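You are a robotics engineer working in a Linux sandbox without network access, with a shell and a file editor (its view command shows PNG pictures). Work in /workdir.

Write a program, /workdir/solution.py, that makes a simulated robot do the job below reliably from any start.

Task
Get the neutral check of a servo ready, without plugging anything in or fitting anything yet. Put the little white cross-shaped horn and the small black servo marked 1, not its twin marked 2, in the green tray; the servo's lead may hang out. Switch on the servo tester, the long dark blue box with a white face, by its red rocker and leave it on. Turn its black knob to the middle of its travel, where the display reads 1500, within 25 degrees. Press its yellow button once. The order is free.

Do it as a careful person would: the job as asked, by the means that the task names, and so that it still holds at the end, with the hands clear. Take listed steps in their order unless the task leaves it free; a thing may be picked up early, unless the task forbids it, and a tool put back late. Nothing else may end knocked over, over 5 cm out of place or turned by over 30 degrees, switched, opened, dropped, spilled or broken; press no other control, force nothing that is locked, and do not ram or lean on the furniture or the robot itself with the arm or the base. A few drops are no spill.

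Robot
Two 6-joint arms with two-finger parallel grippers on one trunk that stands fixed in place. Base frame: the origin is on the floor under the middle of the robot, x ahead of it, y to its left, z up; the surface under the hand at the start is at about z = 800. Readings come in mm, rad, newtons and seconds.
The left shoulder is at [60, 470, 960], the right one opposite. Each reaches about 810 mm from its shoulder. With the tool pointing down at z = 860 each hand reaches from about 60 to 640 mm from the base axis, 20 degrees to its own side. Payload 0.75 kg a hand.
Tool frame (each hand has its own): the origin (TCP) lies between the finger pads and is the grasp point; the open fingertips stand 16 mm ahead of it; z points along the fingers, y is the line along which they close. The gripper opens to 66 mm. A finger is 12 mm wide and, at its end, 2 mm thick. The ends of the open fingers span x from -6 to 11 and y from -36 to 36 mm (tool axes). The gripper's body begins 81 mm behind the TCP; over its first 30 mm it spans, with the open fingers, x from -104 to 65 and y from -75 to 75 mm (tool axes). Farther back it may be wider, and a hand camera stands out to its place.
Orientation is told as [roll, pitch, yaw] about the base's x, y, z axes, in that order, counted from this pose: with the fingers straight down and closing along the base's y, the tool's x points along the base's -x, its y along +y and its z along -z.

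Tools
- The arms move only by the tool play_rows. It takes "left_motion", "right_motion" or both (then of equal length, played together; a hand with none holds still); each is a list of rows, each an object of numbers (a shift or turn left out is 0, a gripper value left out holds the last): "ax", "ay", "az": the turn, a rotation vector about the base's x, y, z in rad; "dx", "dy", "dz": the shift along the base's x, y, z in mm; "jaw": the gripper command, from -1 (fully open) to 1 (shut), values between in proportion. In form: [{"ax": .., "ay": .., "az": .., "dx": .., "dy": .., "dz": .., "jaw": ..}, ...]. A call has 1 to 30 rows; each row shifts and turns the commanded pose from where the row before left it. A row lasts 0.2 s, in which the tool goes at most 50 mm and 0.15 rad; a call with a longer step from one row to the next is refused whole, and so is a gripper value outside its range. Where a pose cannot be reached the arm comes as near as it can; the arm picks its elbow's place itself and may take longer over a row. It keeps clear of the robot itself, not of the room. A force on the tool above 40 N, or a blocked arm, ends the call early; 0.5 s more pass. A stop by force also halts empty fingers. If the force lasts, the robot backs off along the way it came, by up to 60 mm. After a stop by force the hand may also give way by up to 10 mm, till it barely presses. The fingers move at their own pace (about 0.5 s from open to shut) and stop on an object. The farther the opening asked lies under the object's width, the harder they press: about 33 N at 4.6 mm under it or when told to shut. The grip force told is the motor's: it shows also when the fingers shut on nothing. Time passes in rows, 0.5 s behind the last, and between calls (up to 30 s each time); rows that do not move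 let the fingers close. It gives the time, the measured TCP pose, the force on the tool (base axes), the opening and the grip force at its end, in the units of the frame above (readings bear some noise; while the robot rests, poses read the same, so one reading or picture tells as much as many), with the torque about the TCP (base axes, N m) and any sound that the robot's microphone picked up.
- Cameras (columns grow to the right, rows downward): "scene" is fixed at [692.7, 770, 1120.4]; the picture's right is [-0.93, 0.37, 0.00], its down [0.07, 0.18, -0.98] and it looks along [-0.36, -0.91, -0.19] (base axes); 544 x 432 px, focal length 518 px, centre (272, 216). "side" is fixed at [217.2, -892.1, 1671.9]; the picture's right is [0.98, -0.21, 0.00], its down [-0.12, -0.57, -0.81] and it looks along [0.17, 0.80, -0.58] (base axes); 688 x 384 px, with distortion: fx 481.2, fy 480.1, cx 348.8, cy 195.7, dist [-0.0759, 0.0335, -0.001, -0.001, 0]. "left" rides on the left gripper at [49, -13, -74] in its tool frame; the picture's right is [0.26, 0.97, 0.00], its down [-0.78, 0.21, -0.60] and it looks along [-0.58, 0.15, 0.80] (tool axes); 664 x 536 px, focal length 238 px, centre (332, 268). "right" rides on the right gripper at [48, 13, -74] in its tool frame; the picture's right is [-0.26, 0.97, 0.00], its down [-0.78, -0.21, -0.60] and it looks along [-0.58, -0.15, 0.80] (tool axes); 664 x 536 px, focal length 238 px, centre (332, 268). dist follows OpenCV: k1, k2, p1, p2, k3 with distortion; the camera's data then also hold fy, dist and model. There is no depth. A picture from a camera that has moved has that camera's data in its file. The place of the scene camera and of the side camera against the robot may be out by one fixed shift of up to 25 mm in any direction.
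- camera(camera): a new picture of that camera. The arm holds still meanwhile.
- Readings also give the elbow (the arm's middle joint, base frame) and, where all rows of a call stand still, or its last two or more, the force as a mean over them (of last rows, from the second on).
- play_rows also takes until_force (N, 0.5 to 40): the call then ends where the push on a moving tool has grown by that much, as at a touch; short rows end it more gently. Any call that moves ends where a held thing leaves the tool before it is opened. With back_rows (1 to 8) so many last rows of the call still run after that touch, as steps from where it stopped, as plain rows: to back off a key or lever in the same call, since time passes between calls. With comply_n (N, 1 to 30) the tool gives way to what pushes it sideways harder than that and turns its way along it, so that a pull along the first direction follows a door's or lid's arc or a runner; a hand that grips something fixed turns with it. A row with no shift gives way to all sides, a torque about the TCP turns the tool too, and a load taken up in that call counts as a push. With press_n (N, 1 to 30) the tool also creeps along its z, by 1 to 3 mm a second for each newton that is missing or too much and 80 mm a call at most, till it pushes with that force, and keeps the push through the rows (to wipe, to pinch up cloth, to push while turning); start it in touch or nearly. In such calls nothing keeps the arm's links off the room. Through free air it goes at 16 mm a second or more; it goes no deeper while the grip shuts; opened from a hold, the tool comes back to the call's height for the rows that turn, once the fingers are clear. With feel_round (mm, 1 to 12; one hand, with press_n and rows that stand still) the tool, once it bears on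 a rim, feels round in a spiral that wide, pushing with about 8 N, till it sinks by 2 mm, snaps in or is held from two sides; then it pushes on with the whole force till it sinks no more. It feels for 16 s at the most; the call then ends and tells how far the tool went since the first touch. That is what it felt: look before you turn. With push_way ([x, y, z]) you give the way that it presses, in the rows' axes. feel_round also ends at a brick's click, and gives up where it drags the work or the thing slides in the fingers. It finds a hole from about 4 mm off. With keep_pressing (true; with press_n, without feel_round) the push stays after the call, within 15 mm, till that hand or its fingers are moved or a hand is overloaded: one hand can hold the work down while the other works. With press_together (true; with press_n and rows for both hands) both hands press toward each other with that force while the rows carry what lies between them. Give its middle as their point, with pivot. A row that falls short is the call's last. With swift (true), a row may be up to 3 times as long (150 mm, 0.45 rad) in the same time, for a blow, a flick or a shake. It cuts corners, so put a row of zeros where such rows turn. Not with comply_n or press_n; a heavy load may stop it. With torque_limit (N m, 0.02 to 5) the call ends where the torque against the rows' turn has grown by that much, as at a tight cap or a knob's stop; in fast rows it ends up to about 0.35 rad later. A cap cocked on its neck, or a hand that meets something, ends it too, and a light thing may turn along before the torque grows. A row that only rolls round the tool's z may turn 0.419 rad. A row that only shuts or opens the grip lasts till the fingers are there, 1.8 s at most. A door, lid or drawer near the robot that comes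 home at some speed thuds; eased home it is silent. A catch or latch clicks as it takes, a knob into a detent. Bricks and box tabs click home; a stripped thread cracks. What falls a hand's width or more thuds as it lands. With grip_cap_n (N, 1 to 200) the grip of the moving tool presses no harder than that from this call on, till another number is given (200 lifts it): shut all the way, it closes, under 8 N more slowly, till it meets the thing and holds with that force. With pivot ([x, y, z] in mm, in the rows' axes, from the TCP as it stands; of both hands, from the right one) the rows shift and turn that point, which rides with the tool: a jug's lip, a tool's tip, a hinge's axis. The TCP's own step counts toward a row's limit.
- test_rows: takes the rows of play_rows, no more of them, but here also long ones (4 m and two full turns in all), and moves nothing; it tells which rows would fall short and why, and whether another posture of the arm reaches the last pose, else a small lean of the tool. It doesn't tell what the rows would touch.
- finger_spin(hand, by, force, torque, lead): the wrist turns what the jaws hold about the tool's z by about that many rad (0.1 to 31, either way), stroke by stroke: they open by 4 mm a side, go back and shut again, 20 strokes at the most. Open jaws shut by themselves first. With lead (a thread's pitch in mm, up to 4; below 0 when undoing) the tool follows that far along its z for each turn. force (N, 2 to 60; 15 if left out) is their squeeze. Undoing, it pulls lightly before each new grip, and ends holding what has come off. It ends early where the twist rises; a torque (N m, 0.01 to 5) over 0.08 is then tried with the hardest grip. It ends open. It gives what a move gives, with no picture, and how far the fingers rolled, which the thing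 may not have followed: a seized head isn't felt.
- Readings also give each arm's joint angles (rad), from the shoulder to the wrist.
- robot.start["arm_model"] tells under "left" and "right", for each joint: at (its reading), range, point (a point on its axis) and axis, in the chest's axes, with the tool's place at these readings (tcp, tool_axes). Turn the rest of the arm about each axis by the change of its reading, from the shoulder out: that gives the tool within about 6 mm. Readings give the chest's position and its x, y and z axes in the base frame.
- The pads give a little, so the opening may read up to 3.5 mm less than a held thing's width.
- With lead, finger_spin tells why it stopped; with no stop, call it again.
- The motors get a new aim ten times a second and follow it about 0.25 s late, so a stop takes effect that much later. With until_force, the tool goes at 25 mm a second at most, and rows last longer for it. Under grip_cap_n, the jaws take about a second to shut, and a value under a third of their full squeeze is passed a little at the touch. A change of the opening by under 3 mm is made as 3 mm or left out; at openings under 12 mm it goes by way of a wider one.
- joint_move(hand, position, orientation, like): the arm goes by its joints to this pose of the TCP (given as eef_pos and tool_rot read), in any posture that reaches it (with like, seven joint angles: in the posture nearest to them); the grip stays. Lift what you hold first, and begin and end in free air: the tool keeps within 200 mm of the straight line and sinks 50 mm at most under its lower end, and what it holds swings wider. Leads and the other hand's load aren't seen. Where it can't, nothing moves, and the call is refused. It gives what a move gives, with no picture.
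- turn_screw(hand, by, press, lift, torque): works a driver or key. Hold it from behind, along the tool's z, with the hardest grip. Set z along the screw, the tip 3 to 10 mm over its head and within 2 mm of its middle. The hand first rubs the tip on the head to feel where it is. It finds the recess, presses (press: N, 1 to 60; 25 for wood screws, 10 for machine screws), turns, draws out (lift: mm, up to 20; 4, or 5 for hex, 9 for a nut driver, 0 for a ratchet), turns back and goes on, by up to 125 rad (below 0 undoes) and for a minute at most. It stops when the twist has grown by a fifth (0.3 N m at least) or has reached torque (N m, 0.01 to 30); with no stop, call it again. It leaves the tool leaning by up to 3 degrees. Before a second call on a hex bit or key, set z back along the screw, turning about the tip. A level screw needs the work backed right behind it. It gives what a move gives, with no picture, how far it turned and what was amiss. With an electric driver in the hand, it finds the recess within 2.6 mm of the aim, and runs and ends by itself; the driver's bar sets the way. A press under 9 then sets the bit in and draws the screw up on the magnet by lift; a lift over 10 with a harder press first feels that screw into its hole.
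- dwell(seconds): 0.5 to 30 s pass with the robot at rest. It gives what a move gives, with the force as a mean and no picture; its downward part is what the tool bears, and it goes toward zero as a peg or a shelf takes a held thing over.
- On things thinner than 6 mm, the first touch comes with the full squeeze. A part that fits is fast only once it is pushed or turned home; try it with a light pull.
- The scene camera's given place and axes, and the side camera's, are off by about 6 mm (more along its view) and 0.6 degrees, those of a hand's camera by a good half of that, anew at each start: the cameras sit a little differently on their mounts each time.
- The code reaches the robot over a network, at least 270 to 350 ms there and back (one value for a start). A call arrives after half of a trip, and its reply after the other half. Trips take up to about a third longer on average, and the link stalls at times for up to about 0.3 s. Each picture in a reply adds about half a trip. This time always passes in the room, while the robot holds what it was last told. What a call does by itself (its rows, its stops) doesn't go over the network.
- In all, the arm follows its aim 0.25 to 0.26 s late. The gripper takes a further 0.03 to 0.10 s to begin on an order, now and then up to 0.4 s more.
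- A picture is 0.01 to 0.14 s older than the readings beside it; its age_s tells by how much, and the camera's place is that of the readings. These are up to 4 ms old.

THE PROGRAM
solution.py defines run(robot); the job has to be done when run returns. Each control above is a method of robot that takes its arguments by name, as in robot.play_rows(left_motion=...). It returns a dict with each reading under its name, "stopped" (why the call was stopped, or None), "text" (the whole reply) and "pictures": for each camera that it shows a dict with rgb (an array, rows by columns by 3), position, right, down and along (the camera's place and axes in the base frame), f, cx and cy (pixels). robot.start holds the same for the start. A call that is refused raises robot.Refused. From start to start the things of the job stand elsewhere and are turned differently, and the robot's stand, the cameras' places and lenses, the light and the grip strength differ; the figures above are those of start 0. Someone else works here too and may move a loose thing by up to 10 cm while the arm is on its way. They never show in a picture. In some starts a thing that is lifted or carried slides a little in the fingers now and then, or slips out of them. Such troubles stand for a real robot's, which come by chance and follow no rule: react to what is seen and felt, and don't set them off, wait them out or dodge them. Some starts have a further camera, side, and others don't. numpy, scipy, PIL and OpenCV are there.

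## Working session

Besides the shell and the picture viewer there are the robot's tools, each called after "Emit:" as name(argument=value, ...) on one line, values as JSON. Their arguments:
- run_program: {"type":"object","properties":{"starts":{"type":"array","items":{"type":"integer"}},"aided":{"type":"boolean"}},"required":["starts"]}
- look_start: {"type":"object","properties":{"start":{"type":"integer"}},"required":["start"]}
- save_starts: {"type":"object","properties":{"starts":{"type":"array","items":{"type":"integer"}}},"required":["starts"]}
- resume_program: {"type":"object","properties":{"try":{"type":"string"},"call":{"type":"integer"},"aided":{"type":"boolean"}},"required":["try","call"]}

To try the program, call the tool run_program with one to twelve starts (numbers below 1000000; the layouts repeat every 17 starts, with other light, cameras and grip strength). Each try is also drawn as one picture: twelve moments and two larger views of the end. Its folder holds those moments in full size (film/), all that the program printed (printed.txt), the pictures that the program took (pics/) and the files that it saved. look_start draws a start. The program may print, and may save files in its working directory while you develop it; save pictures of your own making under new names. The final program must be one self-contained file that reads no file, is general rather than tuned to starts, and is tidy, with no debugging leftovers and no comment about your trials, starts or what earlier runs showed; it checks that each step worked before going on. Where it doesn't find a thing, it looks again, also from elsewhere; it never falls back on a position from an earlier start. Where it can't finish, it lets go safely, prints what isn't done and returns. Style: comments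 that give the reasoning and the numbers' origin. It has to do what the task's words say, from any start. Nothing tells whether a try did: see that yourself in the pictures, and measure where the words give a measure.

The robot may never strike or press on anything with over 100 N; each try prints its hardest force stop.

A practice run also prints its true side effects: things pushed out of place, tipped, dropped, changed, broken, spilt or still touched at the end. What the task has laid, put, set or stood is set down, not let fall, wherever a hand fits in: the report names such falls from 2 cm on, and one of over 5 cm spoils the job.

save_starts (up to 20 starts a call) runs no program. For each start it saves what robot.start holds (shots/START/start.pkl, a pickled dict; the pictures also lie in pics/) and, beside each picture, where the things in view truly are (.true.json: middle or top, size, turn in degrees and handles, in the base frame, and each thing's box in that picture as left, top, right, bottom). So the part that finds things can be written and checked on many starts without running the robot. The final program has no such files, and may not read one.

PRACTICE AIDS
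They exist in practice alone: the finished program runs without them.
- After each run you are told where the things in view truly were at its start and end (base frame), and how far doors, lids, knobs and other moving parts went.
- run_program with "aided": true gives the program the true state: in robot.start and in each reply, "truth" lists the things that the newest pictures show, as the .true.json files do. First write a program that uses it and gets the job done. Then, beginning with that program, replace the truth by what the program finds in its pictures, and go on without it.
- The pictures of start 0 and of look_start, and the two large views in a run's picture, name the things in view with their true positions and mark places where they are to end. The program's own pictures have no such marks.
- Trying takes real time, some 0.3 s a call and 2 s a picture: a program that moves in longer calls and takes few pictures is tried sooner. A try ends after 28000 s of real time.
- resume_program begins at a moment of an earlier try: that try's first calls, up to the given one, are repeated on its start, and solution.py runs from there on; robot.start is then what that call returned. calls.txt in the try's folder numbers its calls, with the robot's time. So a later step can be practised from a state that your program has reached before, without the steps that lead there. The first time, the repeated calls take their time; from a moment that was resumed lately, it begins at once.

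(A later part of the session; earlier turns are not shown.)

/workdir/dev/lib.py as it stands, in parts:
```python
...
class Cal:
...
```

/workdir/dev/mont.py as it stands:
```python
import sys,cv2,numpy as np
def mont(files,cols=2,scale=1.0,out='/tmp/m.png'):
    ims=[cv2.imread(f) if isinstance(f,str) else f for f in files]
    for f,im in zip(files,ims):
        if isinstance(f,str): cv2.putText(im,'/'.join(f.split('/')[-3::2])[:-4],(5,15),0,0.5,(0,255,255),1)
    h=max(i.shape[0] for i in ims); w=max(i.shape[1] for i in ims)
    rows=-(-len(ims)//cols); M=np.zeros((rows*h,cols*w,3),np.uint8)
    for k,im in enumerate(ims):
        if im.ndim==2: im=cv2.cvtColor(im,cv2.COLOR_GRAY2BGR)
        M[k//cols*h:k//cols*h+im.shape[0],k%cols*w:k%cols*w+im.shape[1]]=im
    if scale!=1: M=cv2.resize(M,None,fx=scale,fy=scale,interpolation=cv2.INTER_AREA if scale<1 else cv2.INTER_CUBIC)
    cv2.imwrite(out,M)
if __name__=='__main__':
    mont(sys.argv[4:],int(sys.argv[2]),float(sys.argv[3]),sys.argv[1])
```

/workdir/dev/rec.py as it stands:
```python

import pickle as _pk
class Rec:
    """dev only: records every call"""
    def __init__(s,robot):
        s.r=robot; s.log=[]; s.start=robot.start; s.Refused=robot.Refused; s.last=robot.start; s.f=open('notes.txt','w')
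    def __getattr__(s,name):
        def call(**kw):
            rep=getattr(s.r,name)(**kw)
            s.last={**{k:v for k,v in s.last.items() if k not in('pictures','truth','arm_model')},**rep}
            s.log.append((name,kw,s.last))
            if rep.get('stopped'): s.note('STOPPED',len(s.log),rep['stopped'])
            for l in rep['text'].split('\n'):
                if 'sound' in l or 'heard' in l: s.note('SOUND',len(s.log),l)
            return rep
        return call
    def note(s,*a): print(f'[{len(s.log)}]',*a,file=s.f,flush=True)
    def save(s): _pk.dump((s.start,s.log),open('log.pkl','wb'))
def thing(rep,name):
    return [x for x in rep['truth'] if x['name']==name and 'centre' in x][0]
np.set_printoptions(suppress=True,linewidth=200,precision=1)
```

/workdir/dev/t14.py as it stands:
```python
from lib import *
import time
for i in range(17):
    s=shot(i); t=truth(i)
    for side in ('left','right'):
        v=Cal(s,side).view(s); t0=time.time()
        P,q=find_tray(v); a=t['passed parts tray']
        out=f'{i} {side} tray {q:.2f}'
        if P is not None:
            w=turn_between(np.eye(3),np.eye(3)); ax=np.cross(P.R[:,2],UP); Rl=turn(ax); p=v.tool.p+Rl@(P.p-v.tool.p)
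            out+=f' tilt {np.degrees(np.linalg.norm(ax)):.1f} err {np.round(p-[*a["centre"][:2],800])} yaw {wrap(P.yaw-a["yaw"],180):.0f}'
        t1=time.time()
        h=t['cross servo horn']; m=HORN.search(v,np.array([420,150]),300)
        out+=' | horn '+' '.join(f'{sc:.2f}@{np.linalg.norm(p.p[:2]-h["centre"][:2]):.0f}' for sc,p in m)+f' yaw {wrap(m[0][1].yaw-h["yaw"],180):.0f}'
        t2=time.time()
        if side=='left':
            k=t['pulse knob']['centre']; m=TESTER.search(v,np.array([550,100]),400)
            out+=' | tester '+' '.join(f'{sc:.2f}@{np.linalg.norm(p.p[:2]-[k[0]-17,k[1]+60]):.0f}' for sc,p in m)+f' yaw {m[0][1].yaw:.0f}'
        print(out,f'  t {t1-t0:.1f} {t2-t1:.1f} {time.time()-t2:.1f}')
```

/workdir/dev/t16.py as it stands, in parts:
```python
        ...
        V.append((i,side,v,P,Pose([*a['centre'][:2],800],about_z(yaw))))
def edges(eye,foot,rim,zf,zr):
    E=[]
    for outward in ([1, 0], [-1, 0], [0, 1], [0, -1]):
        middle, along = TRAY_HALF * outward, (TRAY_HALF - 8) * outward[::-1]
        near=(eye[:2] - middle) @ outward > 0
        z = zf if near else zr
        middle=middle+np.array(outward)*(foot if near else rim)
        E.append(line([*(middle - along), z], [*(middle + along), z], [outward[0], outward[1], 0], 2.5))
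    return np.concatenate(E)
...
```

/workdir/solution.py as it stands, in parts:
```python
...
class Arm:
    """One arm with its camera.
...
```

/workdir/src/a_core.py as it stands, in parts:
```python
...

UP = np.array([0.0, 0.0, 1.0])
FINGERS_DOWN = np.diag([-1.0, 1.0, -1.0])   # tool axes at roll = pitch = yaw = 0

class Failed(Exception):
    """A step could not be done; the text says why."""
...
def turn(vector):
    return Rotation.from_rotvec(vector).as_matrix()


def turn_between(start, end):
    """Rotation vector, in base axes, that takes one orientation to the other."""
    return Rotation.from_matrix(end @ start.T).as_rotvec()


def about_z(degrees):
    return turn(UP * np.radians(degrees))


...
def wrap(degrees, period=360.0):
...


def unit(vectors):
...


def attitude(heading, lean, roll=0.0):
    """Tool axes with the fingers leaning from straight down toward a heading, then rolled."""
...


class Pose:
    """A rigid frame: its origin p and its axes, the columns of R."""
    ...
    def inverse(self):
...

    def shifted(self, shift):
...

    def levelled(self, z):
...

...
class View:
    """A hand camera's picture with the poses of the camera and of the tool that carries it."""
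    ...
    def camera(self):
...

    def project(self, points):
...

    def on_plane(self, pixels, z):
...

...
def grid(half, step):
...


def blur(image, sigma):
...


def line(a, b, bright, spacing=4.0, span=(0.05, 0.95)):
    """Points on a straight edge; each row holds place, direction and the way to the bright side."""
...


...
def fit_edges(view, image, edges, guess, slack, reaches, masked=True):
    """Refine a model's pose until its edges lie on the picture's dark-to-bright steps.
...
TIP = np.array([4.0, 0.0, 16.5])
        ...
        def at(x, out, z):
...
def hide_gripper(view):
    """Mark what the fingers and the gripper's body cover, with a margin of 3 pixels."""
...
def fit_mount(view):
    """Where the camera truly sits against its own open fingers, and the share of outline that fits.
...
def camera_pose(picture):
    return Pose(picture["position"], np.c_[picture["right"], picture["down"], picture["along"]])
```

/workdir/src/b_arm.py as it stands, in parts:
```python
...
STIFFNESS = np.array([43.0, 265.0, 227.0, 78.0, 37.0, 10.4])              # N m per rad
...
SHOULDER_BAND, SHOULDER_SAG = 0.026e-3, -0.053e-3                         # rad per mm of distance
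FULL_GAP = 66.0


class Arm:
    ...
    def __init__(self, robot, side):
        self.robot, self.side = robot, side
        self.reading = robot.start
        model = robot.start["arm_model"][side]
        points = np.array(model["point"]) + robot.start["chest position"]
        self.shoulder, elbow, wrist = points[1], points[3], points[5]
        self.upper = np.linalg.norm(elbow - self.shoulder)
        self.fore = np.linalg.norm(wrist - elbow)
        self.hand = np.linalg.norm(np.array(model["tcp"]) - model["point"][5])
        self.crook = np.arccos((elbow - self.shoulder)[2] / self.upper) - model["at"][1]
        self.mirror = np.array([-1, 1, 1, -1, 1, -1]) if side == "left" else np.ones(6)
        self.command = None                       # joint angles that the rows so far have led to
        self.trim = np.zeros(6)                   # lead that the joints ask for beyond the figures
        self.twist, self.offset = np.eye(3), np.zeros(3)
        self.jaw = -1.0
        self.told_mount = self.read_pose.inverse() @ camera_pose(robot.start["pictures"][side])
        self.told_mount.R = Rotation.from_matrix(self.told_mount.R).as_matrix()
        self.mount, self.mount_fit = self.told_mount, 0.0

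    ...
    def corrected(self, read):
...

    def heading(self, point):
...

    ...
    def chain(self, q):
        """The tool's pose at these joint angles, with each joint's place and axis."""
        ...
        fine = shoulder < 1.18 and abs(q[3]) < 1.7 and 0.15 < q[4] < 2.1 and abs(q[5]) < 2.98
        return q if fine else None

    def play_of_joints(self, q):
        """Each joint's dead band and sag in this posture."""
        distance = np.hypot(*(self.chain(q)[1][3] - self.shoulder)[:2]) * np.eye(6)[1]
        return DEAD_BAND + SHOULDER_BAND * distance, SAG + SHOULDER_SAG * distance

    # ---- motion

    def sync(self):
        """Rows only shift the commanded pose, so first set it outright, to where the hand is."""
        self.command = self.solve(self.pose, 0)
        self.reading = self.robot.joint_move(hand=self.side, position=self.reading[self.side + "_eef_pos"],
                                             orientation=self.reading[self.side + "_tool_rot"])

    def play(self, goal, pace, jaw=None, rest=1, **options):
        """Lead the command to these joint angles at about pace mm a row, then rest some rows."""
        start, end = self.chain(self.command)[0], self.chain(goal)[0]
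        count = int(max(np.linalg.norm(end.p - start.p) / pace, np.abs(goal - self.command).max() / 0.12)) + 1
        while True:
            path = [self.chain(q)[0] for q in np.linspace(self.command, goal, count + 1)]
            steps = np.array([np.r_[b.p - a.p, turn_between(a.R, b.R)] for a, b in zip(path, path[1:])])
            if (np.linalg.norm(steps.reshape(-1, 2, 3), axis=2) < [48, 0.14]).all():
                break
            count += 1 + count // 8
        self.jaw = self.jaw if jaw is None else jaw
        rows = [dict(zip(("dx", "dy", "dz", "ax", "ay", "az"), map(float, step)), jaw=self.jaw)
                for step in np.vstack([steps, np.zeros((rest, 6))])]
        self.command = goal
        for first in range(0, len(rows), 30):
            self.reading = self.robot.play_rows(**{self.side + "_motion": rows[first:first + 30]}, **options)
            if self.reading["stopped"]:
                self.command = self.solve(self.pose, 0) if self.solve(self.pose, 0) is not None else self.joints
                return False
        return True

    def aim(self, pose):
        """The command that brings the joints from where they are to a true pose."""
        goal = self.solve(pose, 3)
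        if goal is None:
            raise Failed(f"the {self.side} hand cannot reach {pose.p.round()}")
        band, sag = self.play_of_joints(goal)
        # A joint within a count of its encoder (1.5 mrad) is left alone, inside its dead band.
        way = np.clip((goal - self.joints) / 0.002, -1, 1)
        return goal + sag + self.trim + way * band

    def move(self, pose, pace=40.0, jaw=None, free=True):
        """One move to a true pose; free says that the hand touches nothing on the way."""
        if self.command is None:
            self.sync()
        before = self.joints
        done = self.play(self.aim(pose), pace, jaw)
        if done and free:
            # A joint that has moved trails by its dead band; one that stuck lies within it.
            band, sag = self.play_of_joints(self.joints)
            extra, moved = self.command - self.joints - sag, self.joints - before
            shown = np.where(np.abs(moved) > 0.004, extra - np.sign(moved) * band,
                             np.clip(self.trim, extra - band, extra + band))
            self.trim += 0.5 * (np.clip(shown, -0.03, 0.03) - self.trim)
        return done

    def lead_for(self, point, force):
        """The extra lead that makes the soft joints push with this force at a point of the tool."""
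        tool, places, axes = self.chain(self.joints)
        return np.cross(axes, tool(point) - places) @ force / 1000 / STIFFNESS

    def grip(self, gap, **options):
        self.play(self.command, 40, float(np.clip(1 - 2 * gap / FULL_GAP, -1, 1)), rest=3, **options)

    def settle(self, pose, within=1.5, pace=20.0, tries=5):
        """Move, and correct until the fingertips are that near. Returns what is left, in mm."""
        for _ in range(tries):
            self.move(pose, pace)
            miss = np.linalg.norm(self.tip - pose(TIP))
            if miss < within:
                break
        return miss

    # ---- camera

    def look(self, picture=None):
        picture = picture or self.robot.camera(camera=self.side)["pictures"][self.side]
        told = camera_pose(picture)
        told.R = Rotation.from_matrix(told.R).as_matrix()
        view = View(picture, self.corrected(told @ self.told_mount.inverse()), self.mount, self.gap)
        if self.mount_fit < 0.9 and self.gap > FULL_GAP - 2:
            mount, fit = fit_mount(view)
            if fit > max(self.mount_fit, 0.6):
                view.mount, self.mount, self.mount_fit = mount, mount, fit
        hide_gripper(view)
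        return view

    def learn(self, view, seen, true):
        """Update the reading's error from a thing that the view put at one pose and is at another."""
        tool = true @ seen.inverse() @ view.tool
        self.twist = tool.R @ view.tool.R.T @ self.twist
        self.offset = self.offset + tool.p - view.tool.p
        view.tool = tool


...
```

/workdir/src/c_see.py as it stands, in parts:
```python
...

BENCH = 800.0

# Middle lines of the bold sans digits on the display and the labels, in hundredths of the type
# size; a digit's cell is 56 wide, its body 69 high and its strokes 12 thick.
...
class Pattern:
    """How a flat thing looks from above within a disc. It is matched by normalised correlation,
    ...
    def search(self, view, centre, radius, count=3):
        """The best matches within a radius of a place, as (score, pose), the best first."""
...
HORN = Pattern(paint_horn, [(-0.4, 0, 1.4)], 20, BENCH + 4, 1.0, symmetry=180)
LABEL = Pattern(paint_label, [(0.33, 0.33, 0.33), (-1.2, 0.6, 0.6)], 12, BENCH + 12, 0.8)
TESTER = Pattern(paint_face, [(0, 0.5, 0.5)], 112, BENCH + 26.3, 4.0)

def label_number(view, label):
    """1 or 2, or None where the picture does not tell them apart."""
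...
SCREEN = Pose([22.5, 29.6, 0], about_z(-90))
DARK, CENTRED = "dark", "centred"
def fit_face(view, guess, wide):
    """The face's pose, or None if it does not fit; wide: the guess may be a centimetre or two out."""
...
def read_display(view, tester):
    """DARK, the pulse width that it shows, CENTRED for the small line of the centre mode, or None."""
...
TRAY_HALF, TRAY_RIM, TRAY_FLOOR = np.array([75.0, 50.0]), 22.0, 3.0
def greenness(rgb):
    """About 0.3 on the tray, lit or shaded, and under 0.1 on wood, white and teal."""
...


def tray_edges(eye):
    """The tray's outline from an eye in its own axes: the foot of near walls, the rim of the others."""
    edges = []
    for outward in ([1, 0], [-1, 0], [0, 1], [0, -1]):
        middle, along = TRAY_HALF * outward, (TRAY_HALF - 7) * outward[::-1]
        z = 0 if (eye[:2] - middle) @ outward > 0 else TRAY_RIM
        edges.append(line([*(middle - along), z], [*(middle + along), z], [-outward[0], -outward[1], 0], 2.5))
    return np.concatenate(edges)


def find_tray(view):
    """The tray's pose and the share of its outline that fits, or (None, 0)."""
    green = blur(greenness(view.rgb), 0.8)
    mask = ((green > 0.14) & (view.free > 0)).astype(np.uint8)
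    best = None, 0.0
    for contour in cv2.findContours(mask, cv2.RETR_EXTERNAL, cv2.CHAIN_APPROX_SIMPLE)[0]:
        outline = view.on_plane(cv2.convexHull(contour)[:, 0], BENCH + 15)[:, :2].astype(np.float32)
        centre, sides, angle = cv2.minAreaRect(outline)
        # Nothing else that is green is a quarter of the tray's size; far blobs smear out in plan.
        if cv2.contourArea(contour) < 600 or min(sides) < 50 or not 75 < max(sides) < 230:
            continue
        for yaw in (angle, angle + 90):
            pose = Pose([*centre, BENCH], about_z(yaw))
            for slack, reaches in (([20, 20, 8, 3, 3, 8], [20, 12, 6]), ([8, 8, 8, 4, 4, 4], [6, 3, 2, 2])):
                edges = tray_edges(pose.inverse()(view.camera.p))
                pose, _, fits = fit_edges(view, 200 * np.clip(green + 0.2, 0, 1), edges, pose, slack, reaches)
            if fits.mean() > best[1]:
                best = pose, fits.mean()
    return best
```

```bash
cd /workdir && python3 - <<'EOF'
s=open('src/b_arm.py').read()
a=s.index('    # ---- motion')
s=s[:a]+'''    # ---- motion

    def sync(self):
        """Rows only shift the commanded pose, so set it outright, to what holds the hand where it is."""
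        self.command = self.joints + self.play_of_joints(self.joints)[1] + self.trim
        pose = self.chain(self.command)[0]
        angles = Rotation.from_matrix(pose.R @ FINGERS_DOWN.T).as_euler("xyz")
        try:
            self.reading = self.robot.joint_move(hand=self.side, position=pose.p.tolist(),
                                                 orientation=angles.tolist(),
                                                 like=self.reading[self.side + "_joint angles"])
        except self.robot.Refused:
            self.command = self.joints            # true after a stop by force, and near enough else

    def play(self, goal, pace, rest=1, **options):
        """Lead the command to these joint angles at about pace mm a row; False if it was stopped."""
        start, end = self.chain(self.command)[0], self.chain(goal)[0]
        count = int(max(np.linalg.norm(end.p - start.p) / pace, np.abs(goal - self.command).max() / 0.12)) + 1
        while True:
            path = [self.chain(q)[0] for q in np.linspace(self.command, goal, count + 1)]
            steps = np.array([np.r_[b.p - a.p, turn_between(a.R, b.R)] for a, b in zip(path, path[1:])])
            if (np.linalg.norm(steps.reshape(-1, 2, 3), axis=2) < [48, 0.14]).all():
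                break
            count += 1 + count // 8
        rows = [dict(zip(("dx", "dy", "dz", "ax", "ay", "az"), map(float, step)), jaw=self.jaw)
                for step in np.vstack([steps, np.zeros((rest, 6))])]
        for first in range(0, len(rows), 30):
            self.reading = self.robot.play_rows(**{self.side + "_motion": rows[first:first + 30]}, **options)
            self.clicked |= "click" in self.reading["text"]
            if self.reading["stopped"]:
                self.command = None
                return False
        self.command = goal
        return True

    def aim(self, pose):
        """The command that brings the joints from where they are to a true pose."""
        if self.command is None:
            self.sync()
        goal = self.solve(pose, 3)
        if goal is None:
            raise Failed(f"the {self.side} hand cannot reach {pose.p.round()}")
        band, sag = self.play_of_joints(goal)
        # A joint within a count of its encoder (1.5 mrad) is left alone, inside its dead band.
        way = np.clip((goal - self.joints) / 0.002, -1, 1)
        return goal + sag + self.trim + way * band

    def push(self, pose, pace=10.0):
        """A move that may meet something; False if it was stopped."""
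        return self.play(self.aim(pose), pace)

    def move(self, pose, pace=40.0):
        """A move through free air, which also shows what lead the joints ask for."""
        before = self.joints
        if not self.push(pose, pace):
            raise Failed(f"the {self.side} hand was stopped on its way: {self.reading['stopped']}")
        # A joint that has moved trails by its dead band; one that stuck lies within it.
        band, sag = self.play_of_joints(self.joints)
        extra, moved = self.command - self.joints - sag, self.joints - before
        shown = np.where(np.abs(moved) > 0.004, extra - np.sign(moved) * band,
                         np.clip(self.trim, extra - band, extra + band))
        self.trim += 0.5 * (np.clip(shown, -0.03, 0.03) - self.trim)

    def settle(self, pose, within=1.5):
        """Move, and correct until the fingertips are that near, five times at the most."""
        for _ in range(5):
            self.move(pose, 20)
            if np.linalg.norm(self.tip - pose(TIP)) < within:
                break

    def glide(self, pose, pace=40.0):
        """Move with the fingertips on a straight line, in stages that bow by 5 mm at the most."""
        start, tip = self.pose, self.tip
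        swing = turn_between(start.R, pose.R)
        count = int(max(np.linalg.norm(pose(TIP) - tip) / 110, np.linalg.norm(swing) / 0.7)) + 1
        for share in np.linspace(0, 1, count + 1)[1:]:
            stage = tips_at(tip + share * (pose(TIP) - tip), turn(share * swing) @ start.R)
            if share == 1 or self.solve(stage) is not None:
                self.move(stage, pace)

    def lifted(self, pose, z):
        """The pose with the fingertips at least this high, drawn in as far as the reach asks for."""
        pose = pose.shifted(UP * max(z - pose(TIP)[2], 0))
        inward = unit((self.shoulder - pose.p) * [1, 1, 0])
        for drawn in range(0, 100, 4):
            if self.solve(pose.shifted(inward * drawn), 12) is not None:
                return pose.shifted(inward * drawn)
        return pose

    def rise(self, z, pace=30.0):
        if self.tip[2] < z - 8:
            self.glide(self.lifted(self.pose, z), pace)

    def travel(self, pose):
        """Go up clear of all that stands on the bench, across, and down to the pose."""
        if np.linalg.norm((pose(TIP) - self.tip)[:2]) > 50:
            self.rise(CLEAR)
            self.glide(self.lifted(pose, CLEAR))
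            if pose(TIP)[2] >= CLEAR:
                return
        self.glide(pose)

    def lower_onto(self, pose):
        """Go down, 2 mm at a time, till the hand or its load rests; returns how far above the pose."""
        for depth in range(-3, 12, 2):
            height = self.tip[2]
            lagging = height - pose(TIP)[2] + depth
            if not self.push(pose.shifted(-UP * depth)) or (lagging > 3 and height - self.tip[2] < 0.6):
                break
        above = self.tip[2] - pose(TIP)[2]
        self.push(self.pose)                      # take the lead off, so that it rests without leaning
        return above

    def lead_for(self, point, force):
        """The extra lead that makes the soft joints push with this force at a point of the tool."""
        tool, places, axes = self.chain(self.joints)
        return np.cross(axes, tool(point) - places) @ force / 1000 / STIFFNESS

    def grip(self, gap, force=200):
        """Set the opening; with a force, shut on a thing no harder than that."""
        if self.command is None:
            self.sync()
        self.jaw = float(1 - 2 * gap / FULL_GAP)
        self.play(self.command, 40, rest=3, grip_cap_n=force)

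    # ---- camera

    def look(self, picture=None):
        picture = picture or self.robot.camera(camera=self.side)["pictures"][self.side]
        read = camera_pose(picture) @ self.told_mount.inverse()
        view = View(picture, self.corrected(read), self.mount, self.gap)
        if self.mount_fit < 0.9 and self.gap > FULL_GAP - 2:
            mount, fit = fit_mount(view)
            if fit > max(self.mount_fit, 0.6):
                view.mount, self.mount, self.mount_fit = mount, mount, fit
        hide_gripper(view)
        return view

    def learn(self, view, seen, true):
        """Update the reading's error from a thing that the view put at one pose and is at another."""
        tool = true @ seen.inverse() @ view.tool
        self.twist = tool.R @ view.tool.R.T @ self.twist
        self.offset = self.offset + tool.p - view.tool.p
        view.tool = tool

    def level(self, view, seen, height):
        """Update it from a thing that is known to be level and this high; returns the thing's pose."""
        upright = Pose(view.tool.p, turn(np.cross(seen.R[:, 2], UP))) @ Pose(-view.tool.p)
        true = (upright @ seen).levelled(height)
        self.learn(view, seen, true)
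        return true

    def overlook(self, point, height, aside=0.0):
        """A pose with the camera this high above a point, which shows in the picture's free half."""
        for lean in range(15, 60, 5):
            rotation = attitude(self.heading(point) + aside, lean)
            sight = rotation @ [-0.2, 0, 1]       # the fingers leave free 12 degrees back to 24 ahead
            pose = Pose(point + sight * height / sight[2] - rotation @ self.mount.p, rotation)
            if self.solve(pose, 20) is not None:
                return pose
        return None


class Tracker:
    """Follows one thing of known height over an arm's pictures.

    The hand is tilted by some degrees from its reading, so a thing seems to drift as the hand comes
    nearer. The tilt and the height error that make it stand still are solved for and given to the arm.
    """

    def __init__(self, arm, height):
        self.arm, self.height, self.sightings = arm, height, []
        self.twist, self.rise = arm.twist, arm.offset[2]

    def add(self, view, seen):
        """Take in where a view shows the thing; returns its pose as now known."""
        arm = self.arm
        read = Pose(view.tool.p - arm.offset, arm.twist.T @ view.tool.R)
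        self.sightings.append((read, view.tool.inverse()(seen.p)))
        change, misfit = self.solve()
        if misfit > 25:                           # far beyond the noise: the thing has been moved
            self.sightings = self.sightings[-1:]
            self.twist, self.rise = arm.twist, arm.offset[2]
            change, _ = self.solve()
        arm.twist, arm.offset[2] = turn(change[:3]) @ self.twist, self.rise + change[3]
        pixel, local = view.project(seen.p), view.tool.inverse() @ seen
        view.tool = arm.corrected(read)
        return Pose(view.on_plane(pixel, self.height), about_z((view.tool @ local).yaw))

    def solve(self):
        """Least squares for turn (3), rise and the thing's x and y; also the squared misfit."""
        rows = [np.diag([20, 20, 20, 0.25, 0, 0.0])]        # priors of 3 degrees and 4 mm
        sides = [np.zeros(6)]
        for read, local in self.sightings:
            lever = self.twist @ read.R @ local
            ray = self.twist @ read.R @ (local - self.arm.mount.p)
            distance, along = np.linalg.norm(ray), np.outer(unit(ray), unit(ray))
            # The error itself changes with the posture, by about a degree for each radian.
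            apart = np.linalg.norm(turn_between(read.R, self.sightings[-1][0].R))
            weight = (np.eye(3) - along) / (0.5 + distance * (0.004 + 0.02 * apart)) + along / (0.025 * distance)
            rows.append(weight @ np.c_[np.cross(np.eye(3), lever).T, UP, -np.eye(3)[:, :2]])
            place = read.p + [*self.arm.offset[:2], self.rise] + lever
            sides.append(weight @ (UP * self.height - place))
        matrix, side = np.vstack(rows), np.concatenate(sides)
        change = np.linalg.lstsq(matrix, side, rcond=None)[0]
        return change, ((matrix @ change - side) ** 2).sum()


def tips_at(point, rotation, part=TIP):
    """The tool pose that has the fingertips' middle, or another part, at this point."""
    return Pose(np.asarray(point) - rotation @ part, rotation)
'''
s=s.replace('''FULL_GAP = 66.0
''','''FULL_GAP = 66.0
CLEAR = BENCH + 90                      # fingertips this high pass over the tallest thing, a battery
''')
s=s.replace('''        self.jaw = -1.0
''','''        self.jaw, self.clicked = -1.0, False
''').replace('''        self.told_mount.R = Rotation.from_matrix(self.told_mount.R).as_matrix()
''','')
open('src/b_arm.py','w').write(s)
s=open('src/a_core.py').read()
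s=s.replace('''    return Pose(picture["position"], np.c_[picture["right"], picture["down"], picture["along"]])''','''    axes = np.c_[picture["right"], picture["down"], picture["along"]]
    return Pose(picture["position"], Rotation.from_matrix(axes).as_matrix())''')
s=s.replace('''UP = np.array([0.0, 0.0, 1.0])
''','''BENCH = 800.0                               # height of the bench top, as told
UP = np.array([0.0, 0.0, 1.0])
''')
open('src/a_core.py','w').write(s)
s=open('src/c_see.py').read()
s=s.replace('''BENCH = 800.0

''','')
s=s.replace('''TESTER = Pattern(paint_face, [(0, 0.5, 0.5)], 112, BENCH + 26.3, 4.0)''','''TESTER = Pattern(paint_face, [(0, 0.5, 0.5), (-0.7, 0, 0.7)], 112, BENCH + 26.3, 4.0)''')
open('src/c_see.py','w').write(s)
EOF
cat > dev/t17.py <<'EOF'
exec(open('t16.py').read().split('def edges')[0])
def edges(eye,foot,rim,zf,zr):
    E=[]
    for outward in ([1, 0], [-1, 0], [0, 1], [0, -1]):
        middle, along = TRAY_HALF * outward, (TRAY_HALF - 8) * outward[::-1]
        near=(eye[:2] - middle) @ outward > 0
        z = zf if near else zr
        middle=middle+np.array(outward)*(foot if near else rim)
        E.append(line([*(middle - along), z], [*(middle + along), z], [-outward[0], -outward[1], 0], 2.5))
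    return np.concatenate(E)
def ev(f,foot,rim,zf,zr,show=False):
    out=[]
    for i,side,v,P,T in V:
        img=blur(f(v.rgb),0.6)
        Q,seen,fits=fit_edges(v,img,edges(P.inverse()(v.camera.p),foot,rim,zf,zr),P,[10,10,15,6,6,4],[4,3,2,2])
        tool=T@Q.inverse()@v.tool; out.append(np.r_[tool.p-v.tool.p,fits.sum()/seen.sum()])
        if show: print(i,side,out[-1],np.degrees(turn_between(v.tool.R,tool.R)))
    out=np.array(out); print(foot,rim,zf,zr,'mean',out.mean(0),'rms',np.sqrt((out**2).mean(0)))
for f in (lambda a:a[...,1]-a[...,0]+60, lambda a:a[...,1]-0.6*a[...,0]-0.4*a[...,2]+40, lambda a:200*(a[...,1]-a[...,0])/(a[...,1]+a[...,0]+20)+60):
  for a in [(0,0,0,22),(0,0,2,20),(-1,0,0,22),(.5,.5,0,22),(0,-.5,0,22)]: ev(f,*a)
  print()
EOF
cd dev && python3 t17.py; python3 t14.py | grep -o 'tester.*yaw [-0-9]*'
```

```text
0 0 0 22 mean [-8.99  1.86 -1.68  0.97] rms [18.17 12.84  6.91  0.97]
0 0 2 20 mean [-4.27  0.32 -2.46  0.97] rms [12.74  9.28  5.34  0.97]
-1 0 0 22 mean [-4.59  1.09 -1.21  0.97] rms [13.83  9.74  4.98  0.98]
0.5 0.5 0 22 mean [-10.59   2.     0.72   0.96] rms [19.98 14.07  6.99  0.96]
0 -0.5 0 22 mean [-9.88  1.81 -4.45  0.97] rms [18.57 13.47  8.88  0.97]

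0 0 0 22 mean [-8.89  2.1  -2.02  0.96] rms [18.34 12.73  6.84  0.96]
0 0 2 20 mean [-4.34  0.63 -2.76  0.97] rms [12.61  9.29  5.32  0.97]
-1 0 0 22 mean [-4.86  1.3  -1.57  0.97] rms [14.12  9.8   5.12  0.97]
0.5 0.5 0 22 mean [-10.45   2.29   0.41   0.96] rms [20.58 13.92  6.75  0.96]
0 -0.5 0 22 mean [-9.71  1.82 -4.62  0.96] rms [18.87 13.54  9.13  0.96]

0 0 0 22 mean [-17.72   0.54   0.03   0.95] rms [24.26 15.58  7.45  0.96]
0 0 2 20 mean [-12.5   -0.19  -0.35   0.96] rms [18.16 11.68  5.37  0.96]
-1 0 0 22 mean [-13.17  -0.11   0.72   0.96] rms [19.53 11.93  5.87  0.96]
0.5 0.5 0 22 mean [-18.79   0.87   2.28   0.96] rms [26.43 16.89  8.15  0.96]
0 -0.5 0 22 mean [-18.83   1.09  -2.81   0.95] rms [24.86 16.28  8.44  0.95]

tester 0.78@9 0.38@236 0.35@170 yaw -3
tester 0.74@32 0.38@269 0.35@144 yaw 3
tester 0.81@6 0.48@235 0.47@412 yaw -2
tester 0.80@8 0.66@299 0.37@257 yaw 1
tester 0.80@4 0.61@310 0.43@247 yaw 1
tester 0.75@14 0.54@319 0.40@249 yaw 2
tester 0.77@15 0.55@476 0.29@125 yaw 4
tester 0.81@34 0.56@273 0.48@413 yaw 1
tester 0.77@3 0.45@413 0.38@233 yaw 6
tester 0.82@14 0.66@205 0.46@297 yaw -2
tester 0.79@7 0.63@312 0.43@291 yaw -1
tester 0.67@487 0.53@560 0.49@316 yaw 158
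tester 0.76@22 0.49@326 0.42@311 yaw 1
tester 0.54@430 0.50@224 0.40@285 yaw -152
tester 0.78@32 0.51@341 0.43@251 yaw -2
tester 0.77@32 0.46@258 0.39@206 yaw -2
tester 0.79@28 0.46@159 0.34@174 yaw 0
```

```bash
cd /workdir && python3 - <<'EOF'
s=open('src/c_see.py').read()
a=s.index('def tray_edges')
s=s[:a]+'''def tray_edges(eye):
    """The tray's outline from an eye in its own axes: the foot of near walls, the rim of the others."""
    edges = []
    for outward in ([1, 0], [-1, 0], [0, 1], [0, -1]):
        middle, along = TRAY_HALF * outward, (TRAY_HALF - 8) * outward[::-1]
        z = 3 if (eye[:2] - middle) @ outward > 0 else TRAY_RIM - 1      # both are rounded off
        edges.append(line([*(middle - along), z], [*(middle + along), z], [-outward[0], -outward[1], 0], 2.5))
    return np.concatenate(edges)


def fit_tray(view, guess, tilt):
    """The tray's pose near a guess, and which points of its outline are in view and which fit."""
    image = blur(view.rgb[..., 1] - view.rgb[..., 0] + 60, 0.6)
    pose = guess
    for slack, reaches in (([20, 20, 2 * tilt, tilt, tilt, 8], [20, 12, 6]),
                           ([8, 8, 2 * tilt, tilt, tilt, 4], [6, 3, 2, 2])):
        pose, seen, fits = fit_edges(view, image, tray_edges(pose.inverse()(view.camera.p)), pose, slack, reaches)
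    return pose, seen, fits


def find_tray(view):
    """The tray's pose and the share of its outline that fits, or (None, 0)."""
    mask = ((blur(greenness(view.rgb), 0.8) > 0.14) & (view.free > 0)).astype(np.uint8)
    best = None, 0.0
    for contour in cv2.findContours(mask, cv2.RETR_EXTERNAL, cv2.CHAIN_APPROX_SIMPLE)[0]:
        outline = view.on_plane(cv2.convexHull(contour)[:, 0], BENCH + 15)[:, :2].astype(np.float32)
        centre, sides, angle = cv2.minAreaRect(outline)
        # Nothing else that is green is a quarter of the tray's size; far blobs smear out in plan.
        if cv2.contourArea(contour) < 600 or min(sides) < 50 or not 75 < max(sides) < 230:
            continue
        for yaw in (angle, angle + 90):
            pose, _, fits = fit_tray(view, Pose([*centre, BENCH], about_z(yaw)), 3)
            if fits.mean() > best[1]:
                best = pose, fits.mean()
    return best


def free_spot(view, tray, toward):
    """The place on the tray's floor with most room round it, the one nearest a point among equals."""
    half = TRAY_HALF - 5
    plan, seen = view.plan(tray @ Pose(UP * (TRAY_FLOOR + 3)), *half, 1.0)
    bare = np.pad((blur(greenness(plan), 1) > 0.14) | ~seen, 1).astype(np.uint8)
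    # The near wall's outside, with its white label, hides a strip of the floor's edge.
    bare[1:-1, 1:-1] |= np.pad(np.zeros(np.array(seen.shape) - 44, np.uint8), 22, constant_values=1)
    room = cv2.distanceTransform(bare, cv2.DIST_L2, 5)[1:-1, 1:-1]
    x, y = np.meshgrid(grid(half[0], 1.0), grid(half[1], 1.0))
    places = np.dstack([x, y, 0 * x + TRAY_FLOOR])
    worth = np.minimum(room, 38) - 0.05 * np.linalg.norm(tray(places) - toward, axis=2)
    return places.reshape(-1, 3)[worth.argmax()]
'''
open('src/c_see.py','w').write(s)
EOF
cat > src/d_tester.py <<'EOF'


# --------------------------------------------------------------------------- looking round

def scan(arm, height):
    """Views of the bench within an arm's reach, ring by ring, each with the point looked at."""
    inward = -np.sign(arm.shoulder[1])
    for distance, heading in ((630, 25), (490, 35), (630, 52), (380, 35), (490, 65), (490, 5),
                              (630, 0), (740, 35), (740, 12)):
        point = Pose([*arm.shoulder[:2], BENCH], about_z(inward * heading))([distance, 0, 0])
        pose = arm.overlook(point, height)
        if pose is not None:
            arm.travel(pose)
            yield arm.look(), point


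def views_of(arm, point, height):
    """Views of a point from several sides, since a lamp's glare washes things out from one."""
    for aside, higher in ((0, 0), (25, 25), (-25, 10)):
        pose = arm.overlook(point, height + higher, aside)
        if pose is not None:
            arm.travel(pose)
            yield arm.look()


def least_lean(arm, point, headings, part, spare, leans):
    """The least lean at which the arm brings a part of the tool to a point, and 30 mm above it."""
    for lean in leans:
        if all(arm.solve(tips_at(point + UP * lift, attitude(heading, lean), part), spare) is not None
               for heading in headings for lift in (0, 30)):
            return lean
    return None


# --------------------------------------------------------------------------- working the tester

ROCKER_ON = np.array([20.5, 84.0, 8.3])     # top of the rocker's "I" half while it is off
BUTTON = np.array([-3.7, 50.0, 6.0])        # top of the yellow button
KNOB = np.array([17.3, -60.0, 10.5])        # on the knob's axis, two thirds up
CORNER = np.array([9.0, 0.0, 16.6])         # lowest edge of the shut fingers when they lean outward
PAD = np.array([4.0, 0.0, 12.0])            # where the pads take the knob
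NEUTRAL = 1500
DEGREES_PER_US = 270 / 2000                 # the scale runs clockwise from 500 to 2500 over 270 degrees


class Tester:
    """The tester's three steps. It is screwed down, so its face serves to correct the arm's reading."""

    def __init__(self, arm):
        self.arm, self.pose = arm, None

    def find(self, first_views):
        arm = self.arm
        for view, point in chain(((view, view.camera.p) for view in first_views), scan(arm, 260)):
            for score, guess in TESTER.search(view, point, 500):
                if score < 0.68:                  # the face scores about 0.8, other boxes 0.6
                    break
                for close in views_of(arm, guess.p, 210):
                    for score, rough in TESTER.search(close, guess.p, 90, 1):
                        seen = fit_face(close, rough, wide=True) if score > 0.6 else None
                        if seen is not None:
                            self.pose = arm.level(close, seen, TESTER.height)
                            return
        raise Failed("the tester was not found")

    def sight(self, view, wide=False):
        """Correct the arm's reading by the face in this view; False if the face does not fit."""
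        seen = fit_face(view, self.pose, wide) or fit_face(view, self.pose, True)
        if seen is not None:
            self.arm.learn(view, seen, self.pose)
        return seen is not None

    def display(self):
        self.arm.jaw = -1.0
        for view in views_of(self.arm, (self.pose @ SCREEN).p, 125):
            shown = read_display(view, self.pose) if self.sight(view) else None
            if shown is not None:
                return shown
        raise Failed("the tester's display could not be read")

    def approach(self, pose, heights):
        """Come down over a pose in stages, each corrected by a look at the face."""
        arm = self.arm
        arm.travel(pose.shifted(UP * heights[0]))
        sighted = self.sight(arm.look())
        for height in heights[1:]:
            arm.settle(pose.shifted(UP * height))
            sighted |= self.sight(arm.look())
        if not sighted:
            raise Failed("the tester's face was lost from sight")

    def press(self, control, deeper):
        """One press with the shut fingers, ever harder until it clicks."""
        arm, point = self.arm, self.pose(control)
        heading = arm.heading(point)
        lean = least_lean(arm, point, [heading], CORNER, 25, range(20, 56, 2))
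        if lean is None:
            raise Failed("the tester is out of reach")
        pose = tips_at(point, attitude(heading, lean), CORNER)
        arm.grip(0)
        self.approach(pose, (40, 15, 5))
        arm.settle(pose.shifted(UP * 4), 1.2)
        arm.clicked = False
        if arm.push(pose):
            touch, lead = arm.command, arm.lead_for(CORNER, -UP)
            for force in (2, 4, 7, 10, 14, 19, 25, 32):
                # Past its travel of 3 mm the fingers would have slid off the control.
                if arm.clicked and force > deeper or arm.pose(CORNER)[2] < point[2] - 5.5:
                    break
                if not arm.play(touch + lead * force, 10, rest=2):
                    break
        arm.rise(point[2] + 45)

    def switch_on(self):
        for attempt in range(4):
            if self.display() != DARK:
                return
            if attempt < 3:
                self.press(ROCKER_ON, 5 * attempt)
        raise Failed("the display stays dark")

    def stroke(self, degrees):
        """Turn the knob clockwise by this much, or by as much of it as one stroke reaches.

        The knob is too far out for an upright hand, so the leaning hand swings round its axis.
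        """
        arm, point = self.arm, self.pose(KNOB)
        heading = arm.heading(point)
        for most, steepest in ((36, 50), (24, 52), (16, 57)):
            sweep = np.clip(degrees, -most, most)
            headings = heading + np.linspace(sweep / 2, -sweep / 2, 2 + int(abs(sweep) / 9))
            lean = least_lean(arm, point, headings, PAD, 14, range(20, steepest + 1))
            if lean is not None:
                break
        else:
            raise Failed("the knob is out of reach")
        poses = [tips_at(point, attitude(heading, lean), PAD) for heading in headings]
        arm.grip(38)                              # the knob is 21 across, its neighbour 28 from its axis
        self.approach(poses[0], (50, 22))
        arm.settle(poses[0])
        arm.grip(0, 15)
        if 17 < arm.gap < 25:
            for pose in poses[1:]:
                if not arm.push(pose, 20):
                    break
        arm.grip(38)
        arm.rise(point[2] + 40)

    def centre_knob(self):
        for strokes in range(13):
            shown = self.display()
            if shown in (DARK, CENTRED):
                raise Failed("the display shows no pulse width")
            missing = (NEUTRAL - shown) * DEGREES_PER_US
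            if abs(missing) <= (6 if strokes < 8 else 20):        # the task allows 25 degrees
                return
            if strokes < 12:
                self.stroke(missing)
        raise Failed(f"the display still reads {shown}")

    def press_button(self):
        """It may be pressed only once, so it is tried again only if the display shows no change."""
        for attempt in range(4):
            if self.display() == CENTRED:
                return
            if attempt < 3:
                self.press(BUTTON, 5 * attempt)
        raise Failed("the display did not change to its centre mode")
EOF
sed -i '1s/^/from itertools import chain\n\n/' src/a_core.py
cat > src/e_fetch.py <<'EOF'


# --------------------------------------------------------------------------- horn and servo

class Horn:
    """Taken across its short arms, with the fingertips on the bench, as it is only 4 mm high."""
    name, pattern = "horn", HORN
    opening, width, force = 30, (12, 21), 15
    headings, grasp, clearance = (0, 180), np.zeros(3), 0
    carry, scan_height = BENCH + 42, 260

    @staticmethod
    def spot(view, near, radius):
        # The horn scores 0.95, the white gear and other things 0.7 at the most.
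        return next((pose for score, pose in HORN.search(view, near, radius) if score > 0.82), None)


class Servo:
    """Taken across its mounting tabs, clear of its lead and of the wires on the bench."""
    name, pattern = "servo 1", LABEL
    opening, width, force = 44, (19, 35), 20
    headings, grasp, clearance = (90, 270), np.array([0, 7.0, 0]), 4
    carry, scan_height = BENCH + 200, 170

    @staticmethod
    def spot(view, near, radius):
        return next((pose for score, pose in LABEL.search(view, near, radius, 4)
                     if score > 0.7 and label_number(view, pose) == 1), None)


def grasp_pose(arm, part, pose):
    """The most upright pose with level fingertips in which the arm can take the part."""
    for lean in range(0, 47, 2):
        point = [*pose(part.grasp)[:2], BENCH + part.clearance + 5 * np.sin(np.radians(lean))]
        for heading in sorted(pose.yaw + np.array(part.headings), key=lambda h: abs(wrap(h - arm.heading(point)))):
            if least_lean(arm, np.array(point), [heading], TIP, 18, [lean]) is not None:
                return tips_at(point, attitude(heading, lean)), lean
    raise Failed(f"the {part.name} is out of reach")


def locate_tray(arm, guess):
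    tracker = Tracker(arm, BENCH)
    for height in (260, 190):
        for view in views_of(arm, guess.p, height):
            seen, share = find_tray(view)
            if share > 0.6:
                guess = tracker.add(view, seen)
                break
        else:
            raise Failed("tray not found")
    return guess, view


def pick(arm, part, view, pose):
    tracker = Tracker(arm, part.pattern.height)
    pose = tracker.add(view, pose)
    arm.grip(part.opening)
    for height in (75, 35, 14):
        target = grasp_pose(arm, part, pose)[0].shifted(UP * height)
        arm.travel(target)
        if height < 40:
            arm.settle(target)
        view = arm.look()
        seen = part.spot(view, pose.p, 40)
        if seen is None:
            raise Failed(f"the {part.name} is no longer seen")
        pose = tracker.add(view, seen)
        NOTE('sight', height, seen.p, pose.p, round(pose.yaw), 'twist', np.degrees(turn_between(np.eye(3), arm.twist)), arm.offset, tracker.solve()[1])
    target, lean = grasp_pose(arm, part, pose)
    arm.settle(target.shifted(UP * 12), 1.2)
    if part.clearance:
        arm.settle(target)
    else:
        NOTE('touch', arm.lower_onto(target), arm.reading[arm.side + '_force'])
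    NOTE('at', arm.tip - target(TIP), lean); arm.look()
    arm.grip(0, part.force)
    NOTE('gap', arm.gap); arm.look()
    arm.rise(BENCH + 30, 15)
    NOTE('gap', arm.gap); arm.look()
    return target.inverse()([*pose.p[:2], BENCH]), lean


def place(arm, part, held, lean, tray, spot):
    point = tray(spot)
    heading = arm.heading(point)
    lean = least_lean(arm, point, [heading], held, 18, range(lean, 48, 2))
    target = tips_at(point, attitude(heading, lean), held)
    arm.rise(part.carry)
    arm.look(); CAM()
    arm.glide(arm.lifted(target, part.carry), 25)
    arm.look(); CAM()
    arm.glide(arm.lifted(target, BENCH + 45), 20)
    view = arm.look(); CAM()
    seen, inview, fits = fit_tray(view, tray, 0.5)
    NOTE('tray', seen.p - tray.p, inview.sum(), fits.sum(), 'lean', lean, 'gap', arm.gap)
    arm.settle(target.shifted(UP * 12), 3)
    NOTE('rest', arm.lower_onto(target), arm.reading[arm.side + '_force'], arm.gap); arm.look()
    arm.grip(part.opening)
    arm.look()
    arm.rise(BENCH + 70, 15)
    arm.look(); CAM()
EOF
cat > dev/ex6.py <<'EOF'
def park(arm):
    arm.travel(tips_at(arm.shoulder*[1,0.8,0]+[230,0,1000],attitude(0,0)))
def run(robot):
    global NOTE,CAM
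    r=Rec(robot); NOTE=r.note; CAM=lambda: r.camera(camera='scene')
    try:
        L,R=Arm(r,'left'),Arm(r,'right'); first=[a.look(r.start['pictures'][a.side]) for a in (L,R)]
        tray=max((find_tray(v) for v in first),key=lambda t:t[1])[0]
        park(R)
        tray,view=locate_tray(L,tray); NOTE('tray',tray.p,tray.yaw,np.degrees(turn_between(np.eye(3), L.twist)),L.offset)
        spot=free_spot(view,tray,L.shoulder); NOTE('spot',spot)
        h=Horn.spot(first[0],np.array([420,150]),300)
        view=next(views_of(L,h.p,200)); h=Horn.spot(view,h.p,120)
        held,lean=pick(L,Horn,view,h)
        place(L,Horn,held,lean,tray,spot)
        L.grip(66); park(L)
        tray,view=locate_tray(R,tray); NOTE('tray',tray.p,tray.yaw,np.degrees(turn_between(np.eye(3), R.twist)),R.offset)
        spot=free_spot(view,tray,R.shoulder); NOTE('spot',spot)
        for view,point in scan(R,170):
            NOTE('scan',[(round(s,2),p.p,label_number(view,p)) for s,p in LABEL.search(view,point,220,4)])
            s=Servo.spot(view,point,220)
            if s: break
        held,lean=pick(R,Servo,view,s)
        place(R,Servo,held,lean,tray,spot)
        R.grip(66); next(views_of(R,tray.p,190)); park(R)
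    finally: r.save()
EOF
cat src/[a-x]_*.py dev/rec.py dev/ex6.py > solution.py; python3 -c "import solution"; cat > dev/t18.py <<'EOF'
from lib import *
start,log=pickle.load(open('/workdir/runs/006_start0/log.pkl','rb'))
cal=Cal(start,'left')
k=[x for x in start['truth'] if x['name']=='pulse knob' and 'centre' in x][0]['centre']; T=Pose([k[0]-17,k[1]+60,826.3])
o=[]
for n,(name,kw,rep) in enumerate(log):
    if name!='camera': continue
    v=cal.view(rep); P=fit_face(v,T,True)
    o.append((n,P and read_display(v,P)))
print(o)
cal=Cal(start,'right')
for f in sorted(glob.glob('/workdir/runs/002_start0/pics/0[34]*_right.png')):
    j=json.load(open(f[:-3]+'json')); j['rgb']=cv2.imread(f)[...,::-1]
    v=cal.view({'pictures':{'right':j},'right_finger_gap':66})
    print(f[-14:],[(round(float(s),2),p.p.round(),round(p.yaw),label_number(v,p)) for s,p in LABEL.search(v,np.array([600,-150]),200,4)])
EOF
cd dev; python3 t18.py
```

```text
[(2, 'dark'), (4, 'dark'), (7, 'dark'), (9, 'dark'), (12, 1000), (14, 1000), (16, 1000), (18, 1000), (20, 1000), (22, 1000), (24, 1000), (26, 1000), (28, 1000), (31, 1000), (33, None), (37, None), (40, None), (42, None), (44, None), (46, None), (48, None), (50, None), (53, None), (55, 1270), (57, None), (61, None), (64, None), (66, None), (68, None), (70, None), (72, None), (74, None), (77, None), (79, 1520), (82, 1520), (84, 1520), (86, None), (88, None), (91, None), (93, None), (95, None), (97, None), (99, None), (101, None), (103, None), (105, None), (107, 'centred'), (110, 'centred')]
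/030_right.png [(0.82, array([ 627., -143.,  801.]), -38, 1), (0.68, array([ 574., -149.,  807.]), -37, 2), (0.66, array([ 715., -314.,  824.]), 124, None), (0.52, array([ 570., -173.,  814.]), -136, None)]
/032_right.png [(0.92, array([ 631., -152.,  809.]), -39, 1), (0.91, array([ 579., -157.,  813.]), -38, 2), (0.58, array([ 739., -340.,  815.]), 116, None), (0.53, array([ 663., -187.,  822.]), -164, None)]
/035_right.png [(0.92, array([ 638., -160.,  809.]), -40, 1), (0.88, array([ 586., -163.,  813.]), -38, 2), (0.69, array([ 650., -164.,  803.]), 136, None), (0.65, array([ 595., -168.,  807.]), 137, None)]
/037_right.png [(0.83, array([ 585., -166.,  810.]), -38, 2), (0.7, array([ 593., -173.,  802.]), 143, None), (0.59, array([ 635., -162.,  810.]), 142, None), (0.52, array([ 677., -188.,  813.]), -131, None)]
/040_right.png [(0.86, array([ 583., -164.,  814.]), -38, 2), (0.81, array([ 634., -161.,  810.]), -37, 1), (0.66, array([ 589., -170.,  805.]), 144, None), (0.62, array([ 687., -235.,  836.]), -80, None)]
```

Emit:
run_program(starts=[0], aided=true)

```text
start 0: the program ran to its end; ended at 171 s after 133 calls; force stops 0; side effects: none; picture: runs/007_start0/film.png
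truly, at the start (base frame, mm): cross servo horn middle [388.0, 211.0, 802.0], turned 4.0 degrees; passed parts tray top [345.0, -86.0, 803.0], turned -140.0 degrees; number one micro servo middle [637.0, -150.0, 806.0], turned -40.0 degrees; passed parts tray middle [345.0, -86.0, 811.0], turned -140.0 degrees; tester power switch middle [684.0, 239.0, 830.0], turned to -0.0 degrees (shut 0.0, open 24.0); pulse knob middle [687.0, 95.0, 833.0], turned to 67.5 degrees (shut 0.0, open 270.0); centre button middle [666.0, 205.0, 830.0], slid to -0.0 (shut 0.0, open 2.0); brass standoff middle [497.0, 133.0, 802.0], turned -50.0 degrees; servo holder middle [535.0, 210.0, 808.0], turned -90.0 degrees; power bank middle [511.0, -113.0, 807.0], turned -85.0 degrees; battery pack middle [535.0, 350.0, 829.0], turned -80.0 degrees; cable tie middle [516.0, -235.0, 802.0], turned 91.0 degrees; small nylon gear middle [350.0, 450.0, 804.0], turned -90.0 degrees; motor wire middle [577.0, -109.0, 804.0]; big speed controller middle [585.0, -71.0, 805.0], turned -63.0 degrees; battery pack middle [508.0, 408.0, 807.0], turned -104.0 degrees
truly, at the end (base frame, mm): cross servo horn middle [369.0, -60.0, 806.0], turned -58.0 degrees; passed parts tray top [346.0, -85.0, 803.0], turned -139.0 degrees; number one micro servo middle [325.0, -110.0, 812.0], turned -35.0 degrees; passed parts tray middle [346.0, -85.0, 811.0], turned -139.0 degrees; tester power switch middle [684.0, 239.0, 830.0], turned to -0.0 degrees (shut 0.0, open 24.0); pulse knob middle [687.0, 95.0, 833.0], turned to 67.5 degrees (shut 0.0, open 270.0); centre button middle [666.0, 205.0, 830.0], slid to -0.0 (shut 0.0, open 2.0); servo lead middle [324.0, -155.0, 821.0]; battery pack middle [508.0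, 408.0, 807.0], turned -104.0 degrees; splitter board middle [515.0, -375.0, 804.0], turned -102.0 degrees; battery pack middle [535.0, 350.0, 829.0], turned -80.0 degrees; cable tie middle [516.0, -235.0, 802.0], turned 91.0 degrees; number one servo plug middle [354.0, -107.0, 813.0], turned 78.0 degrees; battery pack middle [544.0, 489.0, 807.0], turned -81.0 degrees; servo holder middle [535.0, 210.0, 808.0], turned -90.0 degrees; splitter board middle [590.0, -450.0, 804.0], turned -82.0 degrees
truly, parts that move: tester power switch turns from 0 (shut) to 24 (open) degrees: -0 at the start, -0 to -0 on the way, -0 at the end; pulse knob turns from 0 (shut) to 270 (open) degrees: 67.5 at the start, 67.5 to 67.5 on the way, 67.5 at the end; centre button slides from 0 (shut) to 2 (open) mm: -0 at the start, -0 to -0 on the way, -0 at the end; sweep button slides from 0 (shut) to 2 (open) mm: -0 at the start, -0 to -0 on the way, -0 at the end; store button slides from 0 (shut) to 2 (open) mm: -0 at the start, -0 to -0 on the way, -0 at the end; number two servo shaft turns from -90 (shut) to 90 (open) degrees: 20 at the start, 20 to 20 on the way, 20 at the end
```

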